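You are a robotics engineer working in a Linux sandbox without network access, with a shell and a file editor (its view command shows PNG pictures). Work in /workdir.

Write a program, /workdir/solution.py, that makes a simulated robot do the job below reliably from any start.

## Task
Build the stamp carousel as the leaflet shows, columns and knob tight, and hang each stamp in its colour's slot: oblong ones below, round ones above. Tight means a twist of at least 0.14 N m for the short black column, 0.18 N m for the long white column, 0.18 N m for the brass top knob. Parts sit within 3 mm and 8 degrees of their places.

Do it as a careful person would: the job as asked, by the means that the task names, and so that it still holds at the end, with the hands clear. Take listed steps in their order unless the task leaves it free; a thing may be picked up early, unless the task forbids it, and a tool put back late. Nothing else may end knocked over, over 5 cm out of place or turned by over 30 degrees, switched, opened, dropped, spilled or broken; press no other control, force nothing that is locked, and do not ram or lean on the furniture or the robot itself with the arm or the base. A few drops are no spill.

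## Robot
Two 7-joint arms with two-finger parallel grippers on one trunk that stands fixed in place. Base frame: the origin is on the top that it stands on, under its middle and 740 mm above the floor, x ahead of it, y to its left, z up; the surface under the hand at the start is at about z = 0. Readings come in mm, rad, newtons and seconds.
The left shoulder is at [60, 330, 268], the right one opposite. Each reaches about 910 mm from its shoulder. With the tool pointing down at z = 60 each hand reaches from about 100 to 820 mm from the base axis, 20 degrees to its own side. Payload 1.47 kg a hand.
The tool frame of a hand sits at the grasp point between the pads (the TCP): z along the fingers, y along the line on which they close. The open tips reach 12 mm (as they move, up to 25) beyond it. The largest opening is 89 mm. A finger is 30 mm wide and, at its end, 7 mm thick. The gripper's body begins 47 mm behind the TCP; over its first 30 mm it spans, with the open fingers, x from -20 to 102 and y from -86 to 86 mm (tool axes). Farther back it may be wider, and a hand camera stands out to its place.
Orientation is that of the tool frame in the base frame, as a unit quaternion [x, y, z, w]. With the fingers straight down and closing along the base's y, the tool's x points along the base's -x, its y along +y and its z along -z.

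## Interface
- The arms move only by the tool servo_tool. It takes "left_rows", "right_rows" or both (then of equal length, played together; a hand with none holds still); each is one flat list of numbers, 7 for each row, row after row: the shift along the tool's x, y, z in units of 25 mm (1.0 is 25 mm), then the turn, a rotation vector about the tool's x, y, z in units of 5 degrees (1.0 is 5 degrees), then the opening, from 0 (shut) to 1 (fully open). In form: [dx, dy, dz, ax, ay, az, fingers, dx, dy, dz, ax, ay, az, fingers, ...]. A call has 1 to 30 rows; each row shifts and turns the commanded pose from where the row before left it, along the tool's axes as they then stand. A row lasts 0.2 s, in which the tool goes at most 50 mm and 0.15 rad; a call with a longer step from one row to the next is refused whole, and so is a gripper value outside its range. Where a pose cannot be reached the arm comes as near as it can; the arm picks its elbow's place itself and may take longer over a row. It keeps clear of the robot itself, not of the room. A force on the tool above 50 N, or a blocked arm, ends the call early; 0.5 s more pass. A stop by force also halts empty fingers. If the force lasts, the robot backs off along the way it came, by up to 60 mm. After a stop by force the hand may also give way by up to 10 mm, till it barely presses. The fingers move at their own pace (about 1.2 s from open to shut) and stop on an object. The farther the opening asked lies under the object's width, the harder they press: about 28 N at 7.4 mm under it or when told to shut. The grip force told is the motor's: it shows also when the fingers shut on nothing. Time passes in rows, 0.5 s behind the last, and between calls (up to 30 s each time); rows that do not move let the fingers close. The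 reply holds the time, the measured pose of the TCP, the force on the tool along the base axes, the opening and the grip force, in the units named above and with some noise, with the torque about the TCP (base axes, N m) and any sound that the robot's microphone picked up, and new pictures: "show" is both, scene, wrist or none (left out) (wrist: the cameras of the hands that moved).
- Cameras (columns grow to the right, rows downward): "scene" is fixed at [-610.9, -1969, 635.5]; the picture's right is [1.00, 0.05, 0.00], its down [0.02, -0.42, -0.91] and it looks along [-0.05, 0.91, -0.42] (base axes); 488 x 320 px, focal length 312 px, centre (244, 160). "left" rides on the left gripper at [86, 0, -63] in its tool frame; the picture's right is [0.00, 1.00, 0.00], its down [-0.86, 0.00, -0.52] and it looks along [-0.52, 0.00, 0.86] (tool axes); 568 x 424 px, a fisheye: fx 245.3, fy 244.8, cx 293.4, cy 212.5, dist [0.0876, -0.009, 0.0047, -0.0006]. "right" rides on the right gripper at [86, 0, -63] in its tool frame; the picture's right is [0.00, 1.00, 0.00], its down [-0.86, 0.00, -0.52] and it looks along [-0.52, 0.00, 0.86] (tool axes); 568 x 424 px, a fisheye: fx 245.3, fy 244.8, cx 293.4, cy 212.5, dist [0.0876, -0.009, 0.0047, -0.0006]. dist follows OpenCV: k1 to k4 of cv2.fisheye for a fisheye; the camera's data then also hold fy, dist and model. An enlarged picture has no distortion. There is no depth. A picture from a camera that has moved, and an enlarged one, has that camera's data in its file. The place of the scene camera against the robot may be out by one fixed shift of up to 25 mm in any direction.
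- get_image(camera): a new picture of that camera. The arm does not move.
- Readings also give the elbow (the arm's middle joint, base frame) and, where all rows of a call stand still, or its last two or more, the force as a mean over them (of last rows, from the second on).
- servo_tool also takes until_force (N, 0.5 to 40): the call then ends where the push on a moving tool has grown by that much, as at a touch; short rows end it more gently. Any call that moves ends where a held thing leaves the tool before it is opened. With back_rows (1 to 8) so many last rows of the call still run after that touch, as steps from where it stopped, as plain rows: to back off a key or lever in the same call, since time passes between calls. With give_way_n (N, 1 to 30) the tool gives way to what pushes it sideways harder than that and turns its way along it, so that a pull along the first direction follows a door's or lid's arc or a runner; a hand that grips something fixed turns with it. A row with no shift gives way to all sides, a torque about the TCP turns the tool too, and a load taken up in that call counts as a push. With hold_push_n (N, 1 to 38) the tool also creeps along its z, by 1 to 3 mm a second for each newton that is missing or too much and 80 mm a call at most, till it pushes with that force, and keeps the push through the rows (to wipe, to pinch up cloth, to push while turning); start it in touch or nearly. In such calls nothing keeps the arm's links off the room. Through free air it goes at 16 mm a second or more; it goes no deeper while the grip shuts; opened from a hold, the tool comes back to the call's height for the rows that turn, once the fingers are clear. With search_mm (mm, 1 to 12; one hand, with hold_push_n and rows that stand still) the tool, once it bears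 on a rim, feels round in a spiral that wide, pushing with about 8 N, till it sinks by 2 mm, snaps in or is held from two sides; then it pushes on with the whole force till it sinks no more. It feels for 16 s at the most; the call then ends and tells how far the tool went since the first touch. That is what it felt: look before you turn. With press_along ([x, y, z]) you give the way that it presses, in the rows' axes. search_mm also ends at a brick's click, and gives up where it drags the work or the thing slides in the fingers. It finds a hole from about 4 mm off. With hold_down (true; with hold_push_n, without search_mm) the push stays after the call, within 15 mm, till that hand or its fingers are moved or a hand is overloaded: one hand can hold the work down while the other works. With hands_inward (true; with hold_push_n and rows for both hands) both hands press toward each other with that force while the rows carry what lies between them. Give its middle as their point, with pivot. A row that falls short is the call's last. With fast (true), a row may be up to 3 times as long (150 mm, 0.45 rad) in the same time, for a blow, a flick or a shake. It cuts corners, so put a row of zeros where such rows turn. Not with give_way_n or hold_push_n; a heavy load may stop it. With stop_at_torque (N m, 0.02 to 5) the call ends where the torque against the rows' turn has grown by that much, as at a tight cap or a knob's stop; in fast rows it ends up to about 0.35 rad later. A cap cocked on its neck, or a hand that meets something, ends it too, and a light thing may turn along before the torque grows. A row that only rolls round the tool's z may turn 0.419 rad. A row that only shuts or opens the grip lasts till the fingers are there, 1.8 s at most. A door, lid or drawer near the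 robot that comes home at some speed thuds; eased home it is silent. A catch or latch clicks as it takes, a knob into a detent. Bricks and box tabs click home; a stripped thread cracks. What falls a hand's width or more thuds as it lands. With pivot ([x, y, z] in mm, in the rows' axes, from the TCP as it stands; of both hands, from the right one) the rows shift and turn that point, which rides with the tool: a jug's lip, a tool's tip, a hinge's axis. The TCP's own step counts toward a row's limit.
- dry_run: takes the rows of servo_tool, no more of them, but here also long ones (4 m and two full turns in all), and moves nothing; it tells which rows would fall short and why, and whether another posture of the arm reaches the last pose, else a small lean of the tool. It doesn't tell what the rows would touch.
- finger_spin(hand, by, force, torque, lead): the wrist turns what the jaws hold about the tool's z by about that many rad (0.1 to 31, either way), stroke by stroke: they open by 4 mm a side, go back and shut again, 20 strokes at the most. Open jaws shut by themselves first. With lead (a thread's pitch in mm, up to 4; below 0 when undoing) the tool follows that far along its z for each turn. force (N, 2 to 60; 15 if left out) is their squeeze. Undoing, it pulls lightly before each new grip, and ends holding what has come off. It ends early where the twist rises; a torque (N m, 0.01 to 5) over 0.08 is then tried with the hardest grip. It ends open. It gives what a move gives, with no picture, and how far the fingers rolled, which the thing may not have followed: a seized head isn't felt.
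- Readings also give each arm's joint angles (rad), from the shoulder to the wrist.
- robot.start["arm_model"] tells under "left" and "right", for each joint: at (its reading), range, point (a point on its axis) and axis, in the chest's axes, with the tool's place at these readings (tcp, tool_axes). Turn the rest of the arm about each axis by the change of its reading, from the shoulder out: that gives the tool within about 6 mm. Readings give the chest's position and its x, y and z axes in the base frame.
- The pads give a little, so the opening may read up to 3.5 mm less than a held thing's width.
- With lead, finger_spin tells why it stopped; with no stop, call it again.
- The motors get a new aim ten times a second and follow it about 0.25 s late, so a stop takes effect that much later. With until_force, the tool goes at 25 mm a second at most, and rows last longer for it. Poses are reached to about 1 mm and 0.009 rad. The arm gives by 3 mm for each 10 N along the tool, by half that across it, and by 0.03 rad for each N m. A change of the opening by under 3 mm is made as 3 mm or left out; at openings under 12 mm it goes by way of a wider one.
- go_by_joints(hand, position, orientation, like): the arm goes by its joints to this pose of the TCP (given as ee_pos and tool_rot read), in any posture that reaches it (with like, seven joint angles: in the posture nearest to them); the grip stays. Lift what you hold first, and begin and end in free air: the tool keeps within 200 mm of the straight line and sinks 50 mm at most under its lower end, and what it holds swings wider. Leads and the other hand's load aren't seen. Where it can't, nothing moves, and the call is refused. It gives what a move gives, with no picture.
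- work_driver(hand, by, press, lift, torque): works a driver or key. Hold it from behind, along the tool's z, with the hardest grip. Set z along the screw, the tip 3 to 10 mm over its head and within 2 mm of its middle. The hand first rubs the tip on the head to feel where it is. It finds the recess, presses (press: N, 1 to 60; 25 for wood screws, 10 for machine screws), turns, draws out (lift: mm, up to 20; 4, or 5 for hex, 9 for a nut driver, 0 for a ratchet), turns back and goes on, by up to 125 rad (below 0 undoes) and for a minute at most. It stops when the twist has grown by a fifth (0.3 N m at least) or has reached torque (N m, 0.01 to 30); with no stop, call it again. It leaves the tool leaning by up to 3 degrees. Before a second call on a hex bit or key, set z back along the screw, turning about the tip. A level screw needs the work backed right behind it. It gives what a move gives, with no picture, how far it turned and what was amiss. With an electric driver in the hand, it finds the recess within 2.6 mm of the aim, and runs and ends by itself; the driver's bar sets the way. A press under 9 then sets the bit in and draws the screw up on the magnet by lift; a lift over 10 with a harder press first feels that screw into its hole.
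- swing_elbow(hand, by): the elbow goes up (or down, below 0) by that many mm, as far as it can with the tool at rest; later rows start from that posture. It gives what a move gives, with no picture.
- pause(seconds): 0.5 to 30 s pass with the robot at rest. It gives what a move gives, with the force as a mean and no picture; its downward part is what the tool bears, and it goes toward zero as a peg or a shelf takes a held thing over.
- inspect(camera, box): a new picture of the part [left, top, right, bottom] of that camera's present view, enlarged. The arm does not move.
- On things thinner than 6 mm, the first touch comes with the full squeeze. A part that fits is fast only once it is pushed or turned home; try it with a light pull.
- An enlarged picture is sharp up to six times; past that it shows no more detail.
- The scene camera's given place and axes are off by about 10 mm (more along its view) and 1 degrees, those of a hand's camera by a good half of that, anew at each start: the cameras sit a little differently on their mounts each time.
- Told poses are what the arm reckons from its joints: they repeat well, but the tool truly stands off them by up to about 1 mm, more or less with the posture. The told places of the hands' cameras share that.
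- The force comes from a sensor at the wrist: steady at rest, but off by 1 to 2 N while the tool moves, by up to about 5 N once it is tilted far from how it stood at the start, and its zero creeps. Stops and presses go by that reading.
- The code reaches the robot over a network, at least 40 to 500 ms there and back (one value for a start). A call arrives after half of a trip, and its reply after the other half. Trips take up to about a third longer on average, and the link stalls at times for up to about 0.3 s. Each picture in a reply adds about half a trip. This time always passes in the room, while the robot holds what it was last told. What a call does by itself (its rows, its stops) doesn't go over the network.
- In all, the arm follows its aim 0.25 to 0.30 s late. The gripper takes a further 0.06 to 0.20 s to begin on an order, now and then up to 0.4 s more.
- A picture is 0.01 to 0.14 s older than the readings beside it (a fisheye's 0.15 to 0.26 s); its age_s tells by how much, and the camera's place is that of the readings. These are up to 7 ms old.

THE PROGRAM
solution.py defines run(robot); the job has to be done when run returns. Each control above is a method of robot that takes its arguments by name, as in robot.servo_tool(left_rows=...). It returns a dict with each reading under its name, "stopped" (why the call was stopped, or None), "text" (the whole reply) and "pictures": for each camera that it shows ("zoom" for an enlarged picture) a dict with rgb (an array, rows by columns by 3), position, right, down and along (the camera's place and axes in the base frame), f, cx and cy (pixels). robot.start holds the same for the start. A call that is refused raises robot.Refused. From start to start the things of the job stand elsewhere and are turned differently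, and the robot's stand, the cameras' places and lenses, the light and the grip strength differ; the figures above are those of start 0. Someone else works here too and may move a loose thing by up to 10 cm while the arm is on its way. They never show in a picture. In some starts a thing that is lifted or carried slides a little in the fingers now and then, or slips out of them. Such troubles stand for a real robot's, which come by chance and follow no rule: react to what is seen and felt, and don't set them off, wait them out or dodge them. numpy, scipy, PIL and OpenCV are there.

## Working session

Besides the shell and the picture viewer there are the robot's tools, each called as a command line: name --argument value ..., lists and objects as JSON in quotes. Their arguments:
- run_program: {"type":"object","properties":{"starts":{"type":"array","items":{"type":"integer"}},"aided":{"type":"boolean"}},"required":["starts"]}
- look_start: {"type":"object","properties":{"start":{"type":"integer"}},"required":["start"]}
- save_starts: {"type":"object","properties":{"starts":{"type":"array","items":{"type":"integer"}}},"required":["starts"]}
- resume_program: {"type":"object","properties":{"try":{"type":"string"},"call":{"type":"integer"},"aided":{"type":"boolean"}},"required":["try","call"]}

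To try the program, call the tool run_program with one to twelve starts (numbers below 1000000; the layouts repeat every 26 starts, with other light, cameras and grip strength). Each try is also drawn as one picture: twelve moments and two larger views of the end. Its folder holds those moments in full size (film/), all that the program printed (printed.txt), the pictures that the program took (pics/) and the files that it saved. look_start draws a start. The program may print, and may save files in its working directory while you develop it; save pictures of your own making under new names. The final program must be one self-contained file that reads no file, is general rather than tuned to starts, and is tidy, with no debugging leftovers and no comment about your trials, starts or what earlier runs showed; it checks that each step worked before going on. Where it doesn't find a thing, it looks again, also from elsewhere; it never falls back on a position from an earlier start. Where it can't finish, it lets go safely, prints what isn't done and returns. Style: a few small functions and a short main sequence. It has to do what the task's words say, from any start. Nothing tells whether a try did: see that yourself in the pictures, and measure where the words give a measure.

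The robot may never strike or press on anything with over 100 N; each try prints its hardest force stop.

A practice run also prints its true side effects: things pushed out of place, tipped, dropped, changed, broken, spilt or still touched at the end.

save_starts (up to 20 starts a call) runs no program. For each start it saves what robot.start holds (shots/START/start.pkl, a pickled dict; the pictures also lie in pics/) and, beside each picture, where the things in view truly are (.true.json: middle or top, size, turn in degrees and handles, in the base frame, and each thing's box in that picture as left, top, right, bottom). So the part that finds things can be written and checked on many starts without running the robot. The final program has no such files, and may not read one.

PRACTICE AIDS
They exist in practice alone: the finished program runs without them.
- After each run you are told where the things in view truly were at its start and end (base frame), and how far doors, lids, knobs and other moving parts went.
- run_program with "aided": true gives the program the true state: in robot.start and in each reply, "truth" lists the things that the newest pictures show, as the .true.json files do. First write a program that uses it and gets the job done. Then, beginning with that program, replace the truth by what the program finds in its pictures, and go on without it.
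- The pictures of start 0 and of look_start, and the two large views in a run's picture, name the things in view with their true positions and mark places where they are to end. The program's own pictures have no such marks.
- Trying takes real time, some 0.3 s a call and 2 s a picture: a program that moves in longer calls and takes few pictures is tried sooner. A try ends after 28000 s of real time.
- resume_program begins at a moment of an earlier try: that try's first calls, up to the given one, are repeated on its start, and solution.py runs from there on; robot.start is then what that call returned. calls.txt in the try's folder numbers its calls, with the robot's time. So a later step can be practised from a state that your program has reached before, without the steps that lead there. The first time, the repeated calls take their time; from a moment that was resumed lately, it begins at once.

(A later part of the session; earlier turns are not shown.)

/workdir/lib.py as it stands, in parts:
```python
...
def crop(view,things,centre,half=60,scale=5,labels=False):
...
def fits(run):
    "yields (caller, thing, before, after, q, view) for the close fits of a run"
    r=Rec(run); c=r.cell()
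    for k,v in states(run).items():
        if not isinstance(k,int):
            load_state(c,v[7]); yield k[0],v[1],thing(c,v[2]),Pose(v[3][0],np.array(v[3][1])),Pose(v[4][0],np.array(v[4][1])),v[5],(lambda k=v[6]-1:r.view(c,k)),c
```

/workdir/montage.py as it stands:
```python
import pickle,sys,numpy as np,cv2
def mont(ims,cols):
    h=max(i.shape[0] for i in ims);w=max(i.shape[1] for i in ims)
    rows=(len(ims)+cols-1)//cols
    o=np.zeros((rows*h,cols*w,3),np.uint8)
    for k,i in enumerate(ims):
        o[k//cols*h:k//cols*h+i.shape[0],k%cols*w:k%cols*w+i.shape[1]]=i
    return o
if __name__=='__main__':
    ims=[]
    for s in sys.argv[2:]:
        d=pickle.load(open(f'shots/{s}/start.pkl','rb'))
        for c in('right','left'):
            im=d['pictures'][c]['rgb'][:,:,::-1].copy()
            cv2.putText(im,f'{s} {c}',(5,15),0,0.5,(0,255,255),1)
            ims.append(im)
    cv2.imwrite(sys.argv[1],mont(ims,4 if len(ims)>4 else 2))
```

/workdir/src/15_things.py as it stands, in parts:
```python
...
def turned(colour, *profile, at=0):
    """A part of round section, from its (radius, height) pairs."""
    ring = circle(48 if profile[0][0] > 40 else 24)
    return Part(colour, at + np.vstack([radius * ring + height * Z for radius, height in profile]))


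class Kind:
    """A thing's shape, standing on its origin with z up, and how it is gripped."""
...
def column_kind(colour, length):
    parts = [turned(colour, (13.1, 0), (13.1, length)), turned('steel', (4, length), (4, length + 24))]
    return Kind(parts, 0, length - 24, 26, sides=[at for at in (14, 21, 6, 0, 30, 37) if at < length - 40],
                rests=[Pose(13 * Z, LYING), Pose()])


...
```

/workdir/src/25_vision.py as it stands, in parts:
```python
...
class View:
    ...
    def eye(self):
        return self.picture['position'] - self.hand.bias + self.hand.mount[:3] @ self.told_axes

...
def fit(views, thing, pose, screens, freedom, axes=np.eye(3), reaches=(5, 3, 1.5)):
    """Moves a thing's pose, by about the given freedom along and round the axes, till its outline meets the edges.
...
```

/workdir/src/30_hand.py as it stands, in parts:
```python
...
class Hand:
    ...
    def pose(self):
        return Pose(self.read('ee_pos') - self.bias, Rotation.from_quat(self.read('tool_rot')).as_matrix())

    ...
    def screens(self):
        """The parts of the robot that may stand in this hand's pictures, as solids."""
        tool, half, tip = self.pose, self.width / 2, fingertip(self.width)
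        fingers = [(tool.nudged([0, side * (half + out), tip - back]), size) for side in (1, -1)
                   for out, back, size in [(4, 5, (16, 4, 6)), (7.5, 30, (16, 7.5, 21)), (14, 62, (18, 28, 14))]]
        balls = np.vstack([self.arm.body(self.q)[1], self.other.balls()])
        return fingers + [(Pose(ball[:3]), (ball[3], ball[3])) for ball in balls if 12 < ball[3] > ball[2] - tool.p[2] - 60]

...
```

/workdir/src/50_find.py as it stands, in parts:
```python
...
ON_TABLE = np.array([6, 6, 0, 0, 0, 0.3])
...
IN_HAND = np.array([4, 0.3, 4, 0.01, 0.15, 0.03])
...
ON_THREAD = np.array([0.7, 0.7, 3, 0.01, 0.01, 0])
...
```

```bash
cd /workdir && cat bx.py devlog.py body.py lib.py lg.sh; ls runs
```

```text
import sys,glob,pickle,json
# usage: bx.py [stop=NAME] [run=RUN call=N]
o=dict(a.split('=') for a in sys.argv[1:])
src=''.join(open(f).read() for f in sorted(glob.glob('src/*.py')))
if 'final' in o: open('solution.py','w').write(src); sys.exit()
state=start=None
if 'run' in o:
    d=sorted(glob.glob('runs/'+o['run']))[-1]; state=pickle.load(open(d+'/states.pkl','rb'))[int(o['call'])]
    s=pickle.load(open(d+'/rec.pkl','rb'))[0][2]; start=json.loads(json.dumps({k:s[k] for k in('arm_model','chest position')},default=lambda a:a.tolist()))
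open('solution.py','w').write(src+open('devlog.py').read()+f'STOP={o.get("stop")!r}\nSTATE={state!r}\nSTART={start!r}\n'+open('body.py').read())


# ======== development only
import time as _time, pickle as _pickle, sys as _sys, json as _json, traceback as _tb
np.set_printoptions(precision=1, suppress=True, linewidth=200)
class Logged:
    def __init__(s, robot, n0=0):
        s.r=robot; s.start=robot.start; s.Refused=robot.Refused; s.n=n0; s.f=open('log.txt','w'); s.t0=_time.time(); s.npic=0
        s.rec=[('start',{},{a:b for a,b in robot.start.items() if a!='pictures'})]
    def note(s,*a):
        print('#',*a,file=s.f,flush=True)
    def __getattr__(s,name):
        def f(**k):
            hands=[h for h in('left','right') if h+'_rows' in k or k.get('hand')==h or k.get('camera')==h]
            arg={a:b for a,b in k.items() if a not in('left_rows','right_rows','hand','orientation','camera','like')}
            if 'position' in arg: arg['position']=[round(v,1) for v in arg['position']]
            for h in hands:
                if h+'_rows' in k:
                    r=np.array(k[h+'_rows']).reshape(-1,7); arg['n']=len(r); arg['d']=(r[:,:3].sum(0)*25).round(1).tolist(); arg['o']=round(float(r[-1,6])*88.8)
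                    if np.abs(r[:,3:6].sum(0)).max()>.1: arg['w']=(r[:,3:6].sum(0)*5).round(0).tolist()
            try: r=getattr(s.r,name)(**k)
            except s.Refused as e:
                print('REFUSED',name,hands,arg,np.round(k.get('like',[]),2).tolist(),e,file=s.f,flush=True); s.rec.append((name,k,str(e))); raise
            s.n+=1
            s.rec.append((name,k,{a:b for a,b in r.items() if a!='pictures'}|{'pictures':{c:{a:b for a,b in p.items() if a!='rgb'} for c,p in (r.get('pictures') or {}).items()}}))
            extra=[l.replace('the commanded pose now lies on the row\'s line, as far along as the tool got','').replace('the force on the tool changed by as much as was asked','TOUCH') for l in r['text'].split('\n') if not l.startswith(('left_','right_','t:','chest','head','taken')) and 'joints allow' not in l]
            line=f"{s.n} {r.get('t','')} {name} {''.join(h[0].upper() for h in hands)} {arg if arg else ''}"
            if r.get('pictures'): s.npic+=1; line+=f' pic{s.npic}'
            elif 'left_ee_pos' in r and name!='pause':
                for h in hands or ('left','right'):
                    line+=f" p{r[h+'_ee_pos']} F{r[h+'_contact_force']} T{r[h+'_ft_torque']} w{r[h+'_grip_width']}"
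                    if name=='go_by_joints': line+=' dq%.2f'%np.abs(np.array(k['like'])-r[h+'_joint angles']).max()
                    if name in('go_by_joints','finger_spin'): line+=f" j{np.round(r[h+'_joint angles'],2).tolist()}"
            if name!='pause': print(line.replace("'",'').replace(', ',','),*extra,file=s.f,flush=True)
            return r
        return f
    def close(s):
        _pickle.dump(s.rec,open('rec.pkl','wb')); s.note('real time %.0f'%(_time.time()-s.t0))
import builtins as _b
_states={}
def _P(p): return None if p is None else (p.p.tolist(),p.R.tolist())
def _U(p): return None if p is None else Pose(p[0],np.array(p[1]))
def dump(c):
    return dict(middle=c.middle.tolist(),shaken=c.shaken,
      things=[(_P(t.pose),_P(t.last_seen),bool(t.seated),bool(t.tight),float(t.label)) for t in c.things],
      hands=[(h.bias.tolist(),h.mount.tolist(),h.table_colour.tolist(),_P(h.aim),float(h.opening),h.load and c.things.index(h.load),_P(h.hold),h.rest.tolist()) for h in c.hands])
def undump(c,s):
    c.middle=np.array(s['middle']); c.shaken=s['shaken']
    for t,(a,b,d,e,f) in zip(c.things,s['things']): t.pose,t.last_seen,t.seated,t.tight,t.label=_U(a),_U(b),d,e,f
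    for h,(a,b,tc,d,e,f,g,i) in zip(c.hands,s['hands']):
        h.bias,h.mount,h.table_colour,h.aim,h.opening,h.load,h.hold,h.rest=np.array(a),np.array(b),np.float32(tc),_U(d),e,f and c.things[f],_U(g),np.array(i)
def _hook(robot):
    G=globals(); note=robot.note; quiet=[0]
    def step(name,text):
        f=G[name]
        def g(*a):
            note('==',name,text(*a)); return f(*a)
        G[name]=g
    step('take',lambda c,p:f'{p.thing.name} {p.hand.name} at {p.thing.pose.p} open {p.opening} hold axis {p.hold.axis.round(2).tolist()} d {np.degrees(p.hold.inverse().yaw):.0f}')
    for n in('hand_over','set_down','seat'): step(n,lambda c,h,*a:f'{h.load.name} {h.name}')
    step('locate',lambda c,t:t.name); step('check_seat',lambda c,h,t:t.name)
    for n in('find_carousel','check_all','leave','back_off'): step(n,lambda c:'')
    for n in('candidates','base_in'):
        def hush(*a,f=G[n]):
            quiet[0]+=1
            try: return f(*a)
            finally: quiet[0]-=1
        G[n]=hush
    f0=fit
    def fit_(views,thing,pose,screens,freedom,axes=np.eye(3),**k):
        p,q=f0(views,thing,pose,screens,freedom,axes,**k)
        if not quiet[0]:
            m=thing.kind.main.middle
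            note(f'fit {_sys._getframe(1).f_code.co_name} {thing.name} q{q:.2f} d{(p@m-pose@m)@axes} w{np.degrees(rotvec(p.R@pose.R.T)@axes)} at{p.p}')
            _states[robot.n,len(_states)]=('fit',_sys._getframe(1).f_code.co_name,thing.name,_P(pose),_P(p),q,robot.npic,dump(views[0].hand.cell))
        return p,q
    G['fit']=fit_
    s0=search
    def search_(cell,views,lowest):
        lost=cell.lost(); finds=s0(cell,views,lowest)
        for t in lost: note('search',t.name,'LOST' if not t.pose else f'{t.pose.p} ax{t.pose.axis} yaw {np.degrees(t.pose.yaw):.0f} lab {t.label:.1f}',' '.join('%.2f%s'%(r,'*' if t.pose and apart(p.p,t.pose.p)<1e-6 else '') for r,th,p in sorted(finds,key=lambda f:-f[0]) if th is t))
        return finds
    G['search']=search_
    a0=advance
    def advance_(cell,thing):
        _states[robot.n]=dump(cell); note('STATE',robot.n); t0=_time.process_time()
        if thing.name==STOP: raise SystemExit
        a0(cell,thing)
    G['advance']=advance_
    def print_(*a,**k):
        if k: return _b.print(*a,**k)
        _b.print(f'[{robot.n}]',*a); note('!!',*a)
    G['print']=print_
_run=run
def run(robot):
    if STATE: robot.start=dict(START,**robot.start)
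    robot=Logged(robot); _hook(robot)
    if STATE: globals()['survey']=lambda cell:undump(cell,STATE)
    try: _run(robot)
    except SystemExit: pass
    except Exception as e: robot.note(_tb.format_exc()); _b.print('CRASH',repr(e)[:200])
    finally: robot.close(); _pickle.dump(_states,open('states.pkl','wb'))
import glob,pickle,json,time,os
exec(''.join(open(f).read() for f in sorted(glob.glob('/workdir/src/*.py'))))
np.set_printoptions(precision=1, suppress=True, linewidth=200)
from montage import mont
class Dummy:
    class Refused(Exception): pass
    def __init__(s,start): s.start=start
def shot(n): return Cell(Dummy(pickle.load(open(f'/workdir/shots/{n}/start.pkl','rb'))))
def draw(view,things,scale=2):
    im=cv2.resize(view.rgb[:,:,::-1],None,fx=scale,fy=scale,interpolation=cv2.INTER_CUBIC)
    for t,pose in things:
        for part in t.kind.parts+t.kind.marks:
            _,px,_=view.outline(pose@part.corners)
            for u in px[view.framed(px)]: cv2.circle(im,tuple(np.rint((u+.5)*scale-.5).astype(int).tolist()),1,(255,0,255),-1)
    return im
PAL=dict(table=(150,140,110),steel=None,wood=(140,80,30),red=(255,0,0),orange=(255,140,0),yellow=(255,255,0),green=(0,170,0),teal=(0,220,220),blue=(0,0,255),purple=(170,0,220),grey=(120,150,190),white=(255,255,255),black=(0,0,0))
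def labelmap(view):
    im=np.full(view.rgb.shape,90,np.uint8)
    for k,c in PAL.items():
        if c: im[view.bits&BITS[k]>0]=c[::-1]
    im[(view.bits&BITS['white']>0)&(view.bits&BITS['grey']>0)]=(240,210,190)
    return im
def explain(h,q):
    tool,near,far=h.arm.body(q); end=placed(tool,h.end_balls()); every=np.vstack([near[8:],far,end]); g=h.cell.solids().gap(every)
    it=h.cell.fixed(); k=int(np.argmin([Solids([i]).gap(every).min() for i in it]))
    return dict(q=q.round(2).tolist(),p=tool.p.round().tolist(),solid=round(g.min()),which=(k,int(g.argmin())),self1=round(ball_gap(end,near)),self2=round(ball_gap(far[-5:],near)+30),rival=round(ball_gap(every,h.other.balls())))
_route=Hand.route
def route_dbg(s,goal):
    try: return _route(s,goal)
    except Trouble:
        os.environ.get('V') and print('ROUTE FAIL',s.name,explain(s,s.q),explain(s,goal),sep='\n  '); raise
Hand.route=route_dbg
class Rec:
    def __init__(s,run):
        s.dir=sorted(glob.glob(f'/workdir/runs/{run}'))[-1]; s.rec=pickle.load(open(s.dir+'/rec.pkl','rb'))
        s.files=sorted([f for f in glob.glob(s.dir+'/pics/*.png') if '/000_' not in f],key=lambda f:int(os.path.basename(f).split('_')[0]))
        s.start=s.rec[0][2]; s.shots=[]; reply=s.start; k=0; n=0
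        for name,args,r in s.rec[1:]:
            if isinstance(r,str): continue
            n+=1
            if 'left_ee_pos' in r: reply=r
            for cam,p in r['pictures'].items():
                s.shots.append((cam,reply,p,s.files[k],n)); k+=1
        s.last=reply
    def cell(s): return Cell(Dummy(s.start))
    def view(s,c,k):
        cam,reply,p,f,n=s.shots[k]; c.reply=reply
        v=View(c.hands[cam=='right'],dict(p,rgb=cv2.imread(f)[:,:,::-1].copy())); v.k=k; return v
def truth(n):
    out={}
    for h in('left','right'):
        for t in json.load(open(f'/workdir/shots/{n%26}/pics/000_{h}.true.json'))['things']: out[t['name'].replace('slotted ','')]=t
    return out
def report(c,n,finds=None):
    T=truth(n); o=[]
    for t in c.things[1:]:
        s=f'{t.name:20s}'
        if t.pose is None: s+=' LOST'
        else:
            s+=f' {t.pose.p.round()} ax{t.pose.axis.round(1)}'
            if t.name in T:
                tr=T[t.name]; s+=f" err{(t.pose.p[:2]-tr['centre'][:2])}"
                if 'oblong' in t.name: s+=' dyaw %.0f lab %.1f'%(np.degrees(wrap(t.pose.yaw-np.radians(tr['yaw']-90))),t.label)
                if 'disc' in t.name: s+=' dyaw %.1f'%np.degrees(wrap(t.pose.yaw-np.radians(tr['yaw'])))
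        if finds: s+=' | '+' '.join('%.2f%s'%(r,'*' if p is t.pose else '' if p.axis[2]>.9 else 'L') for r,th,p in sorted(finds,key=lambda f:-f[0]) if th is t)
        o.append(s)
    return '\n'.join(o)
def crop(view,things,centre,half=60,scale=5,labels=False):
    u,v=np.rint(view.project(np.array(centre,float))).astype(int); k=int(half)
    im=draw(view,things,scale); pad=k*scale
    im=cv2.copyMakeBorder(im,pad,pad,pad,pad,0); u=int(np.clip(u,0,567)); v=int(np.clip(v,0,423))
    out=im[v*scale:(v+2*k)*scale,u*scale:(u+2*k)*scale]
    if labels:
        lm=cv2.copyMakeBorder(cv2.resize(labelmap(view),None,fx=scale,fy=scale,interpolation=0),pad,pad,pad,pad,0)
        out=np.hstack([out,lm[v*scale:(v+2*k)*scale,u*scale:(u+2*k)*scale]])
    return out
def prepare(run,mid=None):
    r=Rec(run); c=r.cell()
    if mid is None:
        for k in range(5):
            q,p=base_in(c,r.view(c,k))
            if q>.4: break
        mid=p.p[:2]
    c.middle=np.array([*mid,0.]); c.base.pose=Pose(c.middle)
    vs=[r.view(c,k) for k in range(len(r.shots))]
    ps=[calibrate(c,h,[v for v in vs if v.hand is h]) for h in c.hands]
    c.base.pose=ps[0]; c.hands[1].bias=ps[1].p-ps[0].p
    return r,c,vs
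def thing(c,name): return next(t for t in c.things if name in t.name)
def load_state(c,s):
    U=lambda p: None if p is None else Pose(p[0],np.array(p[1]))
    c.middle=np.array(s['middle'])
    for t,(a,b,d,e,f) in zip(c.things,s['things']): t.pose,t.last_seen,t.seated,t.tight,t.label=U(a),U(b),d,e,f
    for h,(a,b,tc,d,e,f,g,i) in zip(c.hands,s['hands']):
        h.bias,h.mount,h.table_colour,h.aim,h.opening,h.load,h.hold,h.rest=np.array(a),np.array(b),np.float32(tc),U(d),e,f and c.things[f],U(g),np.array(i)
def states(run): return pickle.load(open(sorted(glob.glob(f'/workdir/runs/{run}'))[-1]+'/states.pkl','rb'))
def surveyed(run):
    r=Rec(run); c=r.cell(); S=states(run); n=min(k for k in S if isinstance(k,int)); load_state(c,S[n]); poses=[t.pose for t in c.things]
    for t in c.things[1:]: t.pose=None
    vs=[r.view(c,k) for k in range(len(r.shots)) if r.shots[k][4]<=n]
    for t,p in zip(c.things,poses): t.pose=p
    return r,c,vs
def fits(run):
    "yields (caller, thing, before, after, q, view) for the close fits of a run"
    r=Rec(run); c=r.cell()
    for k,v in states(run).items():
        if not isinstance(k,int):
            load_state(c,v[7]); yield k[0],v[1],thing(c,v[2]),Pose(v[3][0],np.array(v[3][1])),Pose(v[4][0],np.array(v[4][1])),v[5],(lambda k=v[6]-1:r.view(c,k)),c
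# lg.sh RUN from to : compact call log
awk -v a=$2 -v b=$3 '{ if ($1 ~ /^[0-9]+$/) n=$1; if (n>=a && n<=b) print }' runs/$1/log.txt | grep -v "get_image\|STATE" | sed 's/{position: [^}]*}//; s/servo_tool //; s/go_by_joints/go/; s/until_force/uf/; s/stopped in row \([0-9]*\) ([a-z]* hand): TOUCH.*/TOUCH\1/; s/: /:/g; s/press_along[^]]*]//; s/,d:\[0.0,0.0,0.0\]//' | if [ -z "$T" ]; then sed 's/ T\[[^]]*\]//'; else cat; fi | cut -c1-${W:-170}
003_start1
004_start1
005_start1
006_start1
006_start27
006_start53
007_start1
008_start1
009_start1
010_start1
011_start1
012_start1
013_start1
014_start1
015_start1
016_start1
019_start1
019_start13
019_start5
020_start0
020_start11
020_start2
020_start3
020_start5
020_start6
021_start5
022_start6
```

```bash
cd /workdir && cat mock.py t12.py t13.py; ls runs/022_start6 | head -30; nproc; free -m
```

```text
from lib import *
class Mock:
    """kinematics only"""
    class Refused(Exception): pass
    def __init__(s,n):
        s.start=pickle.load(open(f'/workdir/shots/{n}/start.pkl','rb')); s.r=dict(s.start); s.moves=0
        s.arm={h:Kinematics(s.start['arm_model'][h],np.array(s.start['chest position'])) for h in('left','right')}
    def pose(s,h): return Pose(s.r[h+'_ee_pos'],Rotation.from_quat(s.r[h+'_tool_rot']).as_matrix())
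    def put(s,h,pose,q):
        s.r=dict(s.r); s.r.update({h+'_ee_pos':pose.p,h+'_tool_rot':Rotation.from_matrix(pose.R).as_quat(),h+'_joint angles':q,'stopped':None,'text':''})
    def go_by_joints(s,hand,position,orientation,like):
        s.r['t']+=1.3+np.abs(np.array(like)-s.r[hand+'_joint angles']).max()*.9; s.moves+=1
        s.put(hand,Pose(position,Rotation.from_quat(orientation).as_matrix()),np.array(like)); return s.r
    def pause(s,seconds): s.r['t']+=seconds; return s.r
    def servo_tool(s,**k):
        for h in('left','right'):
            if h+'_rows' in k:
                p=s.pose(h); q=np.array(s.r[h+'_joint angles'])
                for row in np.reshape(k[h+'_rows'],(-1,7)):
                    p=p.nudged(row[:3]*25,np.radians(row[3:6]*5)); q2=s.arm[h].solve(p,q); s.r['t']+=.2
                    for d in (.15,-.15,.3,-.3):
                        if q2 is None: q2=s.arm[h].solve(p,q+[-d,0,d,0,0,0,0])
                    if q2 is None: s.short=getattr(s,'short',0)+1; os.environ.get('V') and print('mock: row out of reach',h,p.p,q.round(2))
                    else: q=q2
                s.put(h,p,q); s.r[h+'_grip_width']=row[6]*88.8; s.r['t']+=.7
        return s.r
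# planner mock over layouts:  t12.py [layouts...]   env SEED, V
from mock import *
import sys,lib
BASES={0:(320,168),1:(317,112),2:(320,111),3:(317,110),4:(322,115),5:(167,160),6:(320,15),7:(320,18),8:(317,10),9:(322,110),10:(318,108),11:(275,160),12:(322,12),13:(320,-92),14:(320,10),15:(323,9),16:(322,8),17:(322,108),18:(318,164),19:(322,70),20:(320,113),21:(272,160),22:(278,56),23:(322,113),24:(320,-95),25:(320,116)}
G=lib.__dict__; Hand.look=lambda s:None; V=os.environ.get('V'); SEED=int(os.environ.get('SEED',0))
for f in('review','check_target','check_hold','check_carousel'): G[f]=lambda *a:None
def fitted(cell,hand,tool):
    for s in way_in(hand.load)[1:]+[0]: hand.slide(tool+s)
    w=hand.width; hand.load.tight=True; hand.give_up_load(); hand.grip(w+10)
G['hang']=G['screw_on']=G['slip_on']=fitted
def foc(cell,views,t): t.seated=True; return True
G['find_on_carousel']=foc; G['missing']=lambda *a:False
def close_on(s,thing,pose,width,f=Hand.close_on):
    s.cell.robot.held[s.name]=width; f(s,thing,pose,width)
Hand.close_on=close_on
def servo(s,f=Mock.servo_tool,**k):
    r=f(s,**k)
    for h in('left','right'):
        if h+'_rows' in k and k[h+'_rows'][-1]==0: r[h+'_grip_width']=s.held[h]
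    return r
Mock.servo_tool=servo
LOG=[]
def logged(name,text):
    f=G[name]
    def g(*a): LOG.append(text(*a)); V and print(LOG[-1]); return f(*a)
    G[name]=g
short=lambda t:''.join(w[:2] for w in t.name.split()[:2])
def desc(c,p):
    lean=np.degrees(np.arccos(min(1,-p.tool().axis[2]))); play=(p.opening-p.width)/2
    return f"{p.hand.name[0].upper()}{short(p.thing)}"+(f'/l{lean:.0f}' if lean>2 else '')+(f'/p{play:.0f}' if play<8 else '')
logged('take',desc); logged('set_down',lambda c,h:'DOWN'); logged('hand_over',lambda c,h,*a:'>')
G['print']=lambda *a,**k:(LOG.append('!'+a[0][14:50]) if a and str(a[0]).startswith('Try') else __builtins__.print(*a,**k))
def found(n):
    f=sorted(glob.glob(f'/workdir/found/{n}.pkl')); return pickle.load(open(f[0],'rb')) if f else {}
def setup(n):
    rng=np.random.default_rng(100*SEED+n); m=Mock(n); m.held={}; c=Cell(m); T=truth(n); F=found(n)
    for hand in c.hands:
        foot = hand.arm.shoulder * [1, 1, 0]
        hand.slide(Pose(foot + 290 * heading(bearing(hand.pose.p - foot)) + 360 * Z, hand.pose.R))
    c.middle=np.array([*BASES[n%26],0.]); c.base.pose=Pose(c.middle)
    for h in c.hands: choose_rest(c,h)
    for t in c.things[1:]:
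        if t.name in T and 'column' not in t.name and 'knob' not in t.name:
            t.pose=upright([*T[t.name]['centre'][:2],0],np.radians(T[t.name]['yaw']-(90 if 'oblong' in t.name else 0)))
        elif t.name in F: t.pose=Pose(*F[t.name])
    def scatter(t,draw):
        while True:
            t.pose=None; p=draw(); b=placed(p,t.kind.balls)
            if Solids(c.fixed()[1:]+[(c.base.pose,(100,50))]).gap(b).min()>22 and min(apart(p.p,h.arm.shoulder) for h in c.hands)>105 and p.p[0]>c.middle[0]-300: t.pose=p; return
    for t in c.lost(): scatter(t,lambda:upright(c.middle+[rng.uniform(-230,220),rng.uniform(-50,330) if 'stamp' not in t.name else rng.uniform(-400,0),0],rng.uniform(0,7))@t.kind.rests[0])
    if SEED>=10:
        for k in rng.choice(np.arange(1,20),3,replace=False):
            t=c.things[k]; p0=t.pose.p*[1,1,0]; scatter(t,lambda:upright(p0+[*rng.uniform(-70,70,2),0],rng.uniform(0,7))@t.kind.rests[rng.integers(len(t.kind.rests))])
    return m,c
if __name__=='__main__':
  for n in map(int,sys.argv[1:] or range(26)):
    m,c=setup(n); LOG.clear(); t0=time.time()
    build(c); attempt(c,leave)
    o=[x for k,x in enumerate(LOG) if '/' in x or x[0]=='!' or x=='DOWN' or LOG[k+1:k+2]==['DOWN']]
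    o=[x for k,x in enumerate(o) if x not in o[max(0,k-2):k] or x=='DOWN'][:14]
    print(n,'OK' if all(t.seated for t in c.things) else 'FAIL '+next(t.name for t in c.things if not t.seated),getattr(m,'short',''),m.moves,round(m.r['t']),'%.0fs'%(time.time()-t0),' '.join(o),flush=True)
from lib import *
r,c,vs=surveyed('022_start6'); t=thing(c,'short'); p0=t.pose; sc=c.screens(t)
good=p0+[3,-3.5,0]; ims=[]
for v in showing(vs,t,good,sc):
    p,q=fit([v],t,good,sc,ON_TABLE); print(v.k,v.hand.name,np.linalg.norm(v.eye-p.p).round(),'%.2f'%q,p.p,'%.2f'%colour_score([v],t,p)); ims.append(crop(v,[(t,good)],good@[0,0,40],40,4,True))
print(settle(vs,t,good,sc)[0],settle(vs,t,good,sc)[1].p)
cv2.imwrite('v/a.png',mont(ims,2))
print([ (round(a,2),b.p.round().tolist(),b.axis.round(2).tolist()) for a,b in candidates(vs,t,t.kind.rests[:1],sc)])
print([h.mount[:3] for h in c.hands],c.hands[1].bias)
calls.txt
film
film.png
log.txt
pics
printed.txt
rec.pkl
solution.py
states.pkl
2
               total        used        free      shared  buff/cache   available
Mem:            3984         291        3623          13         291        3693
Swap:              0           0           0
```

View /workdir/v/a.png

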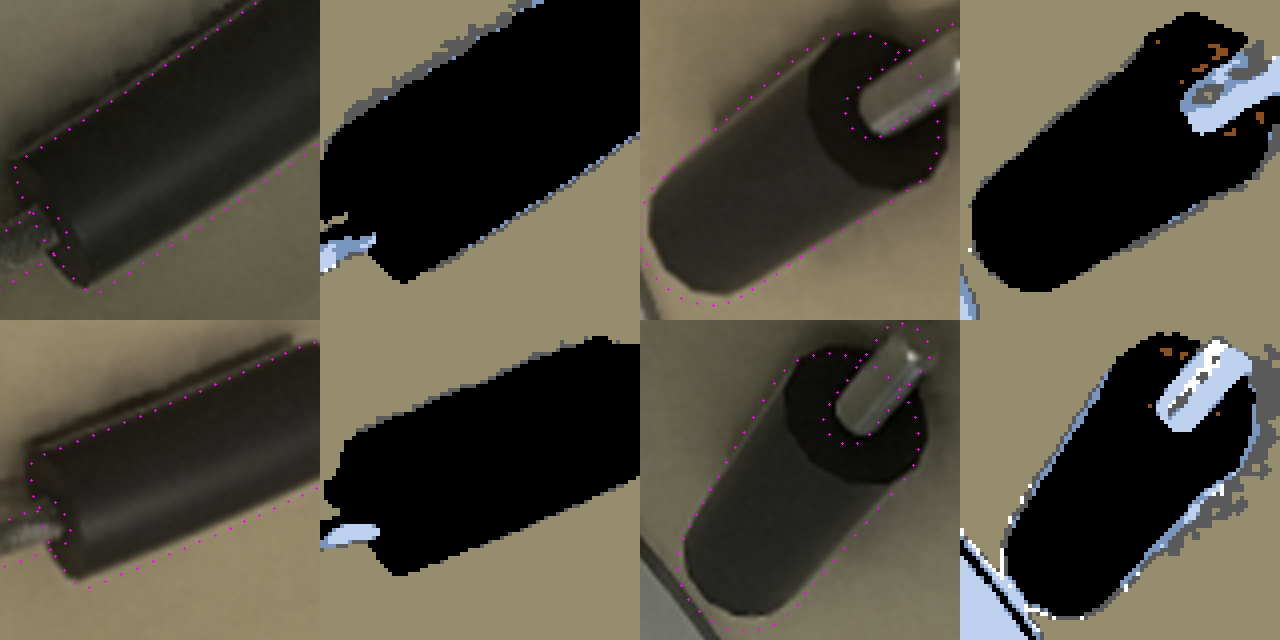

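```bash
cd /workdir && grep -n "^# \(fit\|==\|!!\|search\)" runs/022_start6/log.txt | cut -c1-190 | head -90
```

```text
49:# search short black column [297.3 194.8  13. ] ax[ 0.5 -0.9  0. ] yaw 0 lab 0.0 0.44* 0.44 0.35 0.34 0.34 0.34 0.30 0.29 0.25 0.15
50:# search large disc [275.  337.8  -0. ] ax[0. 0. 1.] yaw -109 lab 0.0 0.74* 0.07 0.07 0.06 0.05
51:# search long white column [394.6 -31.1  13. ] ax[1.  0.1 0. ] yaw 0 lab 0.0 0.76* 0.53 0.22 0.18 0.18
52:# search red oblong stamp [ 386.8 -111.8    0. ] ax[0. 0. 1.] yaw 100 lab 8.9 0.70* 0.22
53:# search orange oblong stamp [ 428.4 -230.9    0. ] ax[0. 0. 1.] yaw -170 lab 6.3 0.76*
54:# search yellow oblong stamp [129.1 -90.1   0. ] ax[0. 0. 1.] yaw -77 lab 5.7 0.79* 0.31
55:# search green oblong stamp [ 369.2 -190.8    0. ] ax[0. 0. 1.] yaw -29 lab 4.5 0.82* 0.33
56:# search teal oblong stamp [470.  -81.2   0. ] ax[0. 0. 1.] yaw -163 lab 6.9 0.62*
57:# search blue oblong stamp [ 315.4 -353.8    0. ] ax[0. 0. 1.] yaw -120 lab 2.2 0.73* 0.32
58:# search purple oblong stamp [ 196.3 -177.8    0. ] ax[0. 0. 1.] yaw -180 lab 1.5 0.82*
59:# search black oblong stamp [ 407.4 -314.3    0. ] ax[0. 0. 1.] yaw 175 lab 1.3 0.63* 0.29 0.21 0.14 0.09
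60:# search small disc [561.6 344.7   0. ] ax[0. 0. 1.] yaw 94 lab 0.0 0.72* 0.14 0.11 0.09 0.07
61:# search brass knob [435.8 210.   -0. ] ax[0. 0. 1.] yaw 15 lab 0.0 0.79*
62:# search red round stamp [ 300.6 -416.2    0. ] ax[0. 0. 1.] yaw -15 lab 0.0 0.78* 0.43
63:# search white round stamp [ 294.6 -298.5    0. ] ax[0. 0. 1.] yaw -12 lab 0.0 0.50* 0.50* 0.30 0.19 0.16 0.08 0.08 0.07 0.07 0.06
64:# search green round stamp [ 498.2 -396.9    0. ] ax[0. 0. 1.] yaw 10 lab 0.0 0.77* 0.51
65:# search yellow round stamp [ 426.3 -386.5    0. ] ax[0. 0. 1.] yaw 4 lab 0.0 0.75* 0.48
66:# search blue round stamp [ 216.6 -321.8   -0. ] ax[0. 0. 1.] yaw -11 lab 0.0 0.80* 0.41
67:# search black round stamp [ 242.8 -136.8    0. ] ax[0. 0. 1.] yaw -11 lab 0.0 0.72* 0.41 0.12
69:# == take short black column left at [297.3 194.8  13. ] open 44 hold axis [-1.0, 0.0, 0.0] d -90
74:# fit check_target short black column q0.80 d[ 3.  -3.9  0. ] w[ 0.   0.  -1.4] at[301.  191.2  13. ]
78:# fit check_target short black column q0.67 d[-0.5  0.7  0. ] w[0.  0.  0.4] at[300.3 191.8  13. ]
82:# == hand_over short black column left
85:# fit check_hold short black column q0.80 d[-1.5  0.   3.5] w[-0.   1.5  0.6] at[ 249.8 -202.1  149.2]
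95:# == seat short black column right
98:# fit check_hold short black column q0.67 d[-1.5 -0.6  3.6] w[-0.8  1.7  0.7] at[318.1   9.6  70.1]
99:# fit check_carousel base q0.56 d[-0.2  0.1  0. ] w[ 0.   0.  -1.6] at[318.8  10.6   0. ]
113:# == check_seat short black column
116:# fit check_carousel base q0.84 d[0.4 0.1 0. ] w[0.  0.  0.7] at[319.1  10.7   0. ]
117:# fit find_on_carousel short black column q0.70 d[-0.7 -0.8 -2. ] w[ 0.1 -0.2  0. ] at[318.5  10.   22. ]
119:# == take long white column right at [394.6 -31.1  13. ] open 44 hold axis [1.0, 0.0, 0.0] d -90
123:# fit check_target long white column q0.67 d[ 0.3 -0.4  0. ] w[0.  0.  0.2] at[394.9 -31.6  13. ]
127:# fit check_target long white column q0.57 d[-0.1  0.2  0. ] w[0.  0.  0.3] at[394.8 -31.6  13. ]
131:# == set_down long white column right
134:# fit check_hold long white column q0.61 d[-2.1 -0.9  2.4] w[-0. -0. -0.] at[435.2  98.   95. ]
141:# == take red oblong stamp right at [ 386.8 -111.8    0. ] open 40 hold axis [0.0, 0.0, -1.0] d 0
145:# fit check_target red oblong stamp q0.71 d[-0.5  0.7  0. ] w[0.  0.  2.7] at[ 386.3 -111.1    0. ]
149:# fit check_target red oblong stamp q0.77 d[-0.3 -0.1  0. ] w[ 0.   0.  -1.1] at[ 386.  -111.2   -0. ]
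153:# == set_down red oblong stamp right
156:# fit check_hold red oblong stamp q0.80 d[-0.5 -0.5  1.1] w[-0.2 -1.2 -0.1] at[ 292.4 -189.3   83.4]
163:# == take large disc right at [275.  337.8  -0. ] open 49 hold axis [0.0, 0.0, -1.0] d -179
168:# fit check_target large disc q0.81 d[-0.6 -0.1 -0. ] w[0.  0.  0.2] at[274.3 337.8  -0. ]
172:# fit check_target large disc q0.75 d[0.1 0.2 0. ] w[ 0.  0. -0.] at[274.4 337.9  -0. ]
176:# == seat large disc right
179:# fit check_hold large disc q0.78 d[ 0.1 -0.5 -0.8] w[-0.1 -0.  -0.1] at[318.9  11.  137.2]
183:# == check_seat large disc
186:# fit find_on_carousel large disc q0.71 d[-0.2  0.7  0. ] w[0. 0. 0.] at[319.   11.4  86. ]
188:# == take long white column left at [436.8  98.5  13. ] open 44 hold axis [1.0, 0.0, 0.0] d -90
193:# fit check_target long white column q0.71 d[1.4 1.2 0. ] w[-0.   0.  -0.7] at[437.9 100.   13. ]
197:# fit check_target long white column q0.58 d[0.8 1.  0. ] w[-0.   0.  -0.9] at[438.3 101.3  13. ]
202:# == set_down long white column left
210:# !! Trying again: the left arm finds no way.
211:# == back_off 
214:# == set_down long white column left
217:# fit check_hold long white column q0.59 d[-1.   0.4  3.6] w[-0.  -3.2 -0.2] at[284.8 236.7  96.4]
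224:# == take long white column left at [284.2 237.5  13. ] open 44 hold axis [-1.0, -0.0, -0.0] d 90
228:# fit check_target long white column q0.73 d[ 1.  -1.7  0. ] w[ 0.  -0.   0.7] at[285.6 235.6  13. ]
232:# fit check_target long white column q0.87 d[ 0.  -0.3  0. ] w[-0.   0.  -0.5] at[285.4 235.5  13. ]
236:# == hand_over long white column left
239:# fit check_hold long white column q0.52 d[-2.3 -0.6  1. ] w[ 0.  -9.8  0.7] at[ 250.8 -206.8  147.6]
249:# == seat long white column right
252:# fit check_hold long white column q0.49 d[ 0.4 -0.4  1. ] w[ 0.4 -0.3  0.2] at[318.9  11.2 150.7]
253:# fit check_carousel large disc q0.79 d[ 0.2 -0.4  0. ] w[ 0.  0. -0.] at[319.2  11.   86. ]
267:# == check_seat long white column
270:# fit check_carousel large disc q0.74 d[0.7 0.8 0. ] w[ 0.   0.  -4.4] at[319.8  11.8  86. ]
271:# fit find_on_carousel long white column q0.60 d[ 1.1  0.3 -1.2] w[0.1 0.3 0. ] at[319.5  10.9 100.8]
273:# == take red oblong stamp right at [ 294.  -189.5    0. ] open 40 hold axis [-0.0, -0.0, -1.0] d 0
278:# fit check_target red oblong stamp q0.76 d[-0.5  0.8  0. ] w[0.  0.  0.8] at[ 293.5 -188.7    0. ]
282:# fit check_target red oblong stamp q0.79 d[ 0.1  0.  -0. ] w[-0. -0. -1.] at[ 293.6 -188.7    0. ]
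286:# == seat red oblong stamp right
289:# fit check_hold red oblong stamp q0.77 d[-0.6  0.3  0.1] w[-0.7 -0.8 -0.2] at[237.5 -75.   91.2]
290:# fit check_carousel large disc q0.73 d[-1.  -1.3  0. ] w[0.  0.  0.1] at[318.8  10.5  86. ]
298:# == check_seat red oblong stamp
301:# fit check_carousel large disc q0.71 d[-0.2 -0.3  0. ] w[0.  0.  0.3] at[318.6  10.3  86. ]
302:# fit find_on_carousel red oblong stamp q0.61 d[ 0.4 -0.1 -0.2] w[ 0.1  2.5 -1.8] at[269.7 -41.8  45.9]
304:# == take orange oblong stamp right at [ 428.4 -230.9    0. ] open 40 hold axis [0.0, 0.0, -1.0] d -15
308:# fit check_target orange oblong stamp q0.72 d[-1.4  0.1  0. ] w[ 0.   0.  -1.8] at[ 427.  -230.9    0. ]
312:# fit check_target orange oblong stamp q0.71 d[-0.1  0.   0. ] w[ 0.  0. -0.] at[ 426.8 -230.8    0. ]
316:# == seat orange oblong stamp right
319:# fit check_hold orange oblong stamp q0.73 d[-0.6  0.1  0.8] w[-0.1 -0.7 -0.2] at[ 324.  -109.5   90.6]
320:# fit check_carousel large disc q0.71 d[0.4 0.4 0. ] w[ 0.   0.  -0.7] at[319.   10.7  86. ]
328:# == check_seat orange oblong stamp
331:# fit check_carousel large disc q0.74 d[ 0.4 -0.8  0. ] w[ 0.   0.  -1.5] at[319.4   9.8  86. ]
332:# fit find_on_carousel orange oblong stamp q0.52 d[ 0.2 -0.3 -0.3] w[ 0.2  2.5 -2.4] at[321.3 -61.2  45.8]
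333:# !! Trying again: the orange oblong stamp does not sit right.
334:# == back_off 
337:# == take orange oblong stamp right at [321.3 -61.2  45.8] open 40 hold axis [0.04, -0.01, -1.0] d -15
341:# fit check_target orange oblong stamp q0.58 d[-0.  -0.2  0. ] w[-0.  -0.  -0.6] at[321.3 -61.4  45.8]
345:# fit check_target orange oblong stamp q0.56 d[ 0.  -0.1  0. ] w[0.  0.  0.7] at[321.3 -61.5  45.8]
351:# == seat orange oblong stamp right
```

```bash
cd /workdir && cat > t14.py <<'E'
from lib import *
ims=[]
for n,caller,t,a,b,q,view,c in fits('022_start6'):
    if 'column' in t.name and caller in('check_hold','find_on_carousel','check_target'):
        v=view(); h=v.hand; L=62 if 'black' in t.name else 74; col=t.kind.main.colour; o=[]
        for r,rs in((13.1,4),(12.7,3.5),(12.3,3.3)):
            k=column_kind(col,L); parts=[turned(col,(r,0),(r,L)),turned('steel',(rs,L),(rs,L+24))]
            t.kind=Kind(parts,0,L-24,26,sides=k.sides,rests=k.rests)
            fr,ax={'check_hold':(IN_HAND,h.pose.R),'find_on_carousel':(ON_THREAD,np.eye(3)),'check_target':(ON_TABLE,np.eye(3))}[caller]
            p,qq=fit([v],t,a,c.screens(t),fr,ax); m=t.kind.main.middle
            o.append(f'q{qq:.2f} d{(p@m-a@m)@ax}')
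            if r==12.7 and caller!='check_target': ims.append(crop(v,[(t,p)],p@[0,0,45],105,2))
        print(n,caller[:9],t.name[:5],*o)
cv2.imwrite('v/a.png',mont(ims,3))
E
python3 t14.py
```

```text
73 check_tar short q0.80 d[ 3.  -3.9  0. ] q0.90 d[ 2.8 -3.9  0. ] q0.85 d[ 2.7 -3.9  0. ]
77 check_tar short q0.67 d[-0.5  0.7  0. ] q0.77 d[-0.8  0.8  0. ] q0.78 d[-0.9  0.9  0. ]
82 check_hol short q0.80 d[-1.5  0.   3.5] q0.76 d[ 0.1 -0.   1.7] q0.77 d[ 1.4 -0.   0.1]
93 check_hol short q0.67 d[-1.5 -0.6  3.6] q0.63 d[ 1.  -0.5  1.5] q0.61 d[ 3.1 -0.5 -0.2]
109 find_on_c short q0.70 d[-0.7 -0.8 -2. ] q0.69 d[ 0.1  0.2 -1. ] q0.64 d[1.  1.2 0. ]
113 check_tar long  q0.67 d[ 0.3 -0.4  0. ] q0.70 d[ 0.  -0.4  0. ] q0.68 d[-0.1 -0.4  0. ]
117 check_tar long  q0.57 d[-0.1  0.2  0. ] q0.68 d[0.1 0.3 0. ] q0.63 d[0.1 0.5 0. ]
122 check_hol long  q0.63 d[-1.6 -0.9  2.8] q0.59 d[-0.9 -0.8  0.6] q0.56 d[ 1.8 -0.7 -2.1]
170 check_tar long  q0.71 d[1.4 1.2 0. ] q0.76 d[2.  1.9 0. ] q0.61 d[2. 2. 0.]
174 check_tar long  q0.56 d[0.8 1.1 0. ] q0.54 d[0.9 1.2 0. ] q0.60 d[1.  1.2 0. ]
184 check_hol long  q0.59 d[-1.   0.4  3.6] q0.57 d[-0.5  0.3  1.9] q0.57 d[0.1 0.2 0.5]
193 check_tar long  q0.73 d[ 1.  -1.7  0. ] q0.77 d[ 0.8 -1.9  0. ] q0.68 d[ 0.6 -1.9  0. ]
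197 check_tar long  q0.87 d[ 0.  -0.3  0. ] q0.92 d[-0.2 -0.6  0. ] q0.84 d[-0.6 -1.   0. ]
202 check_hol long  q0.52 d[-2.3 -0.6  1. ] q0.44 d[-0.8 -0.6  2.1] q0.54 d[ 1.2 -0.8  1. ]
213 check_hol long  q0.49 d[ 0.4 -0.4  1. ] q0.47 d[ 3.8 -0.3 -2. ] q0.47 d[ 5.4 -0.4 -3.4]
229 find_on_c long  q0.60 d[-0.5 -1.  -1.2] q0.60 d[-0.1  0.3 -0.1] q0.56 d[0.1 1.3 0.7]
```

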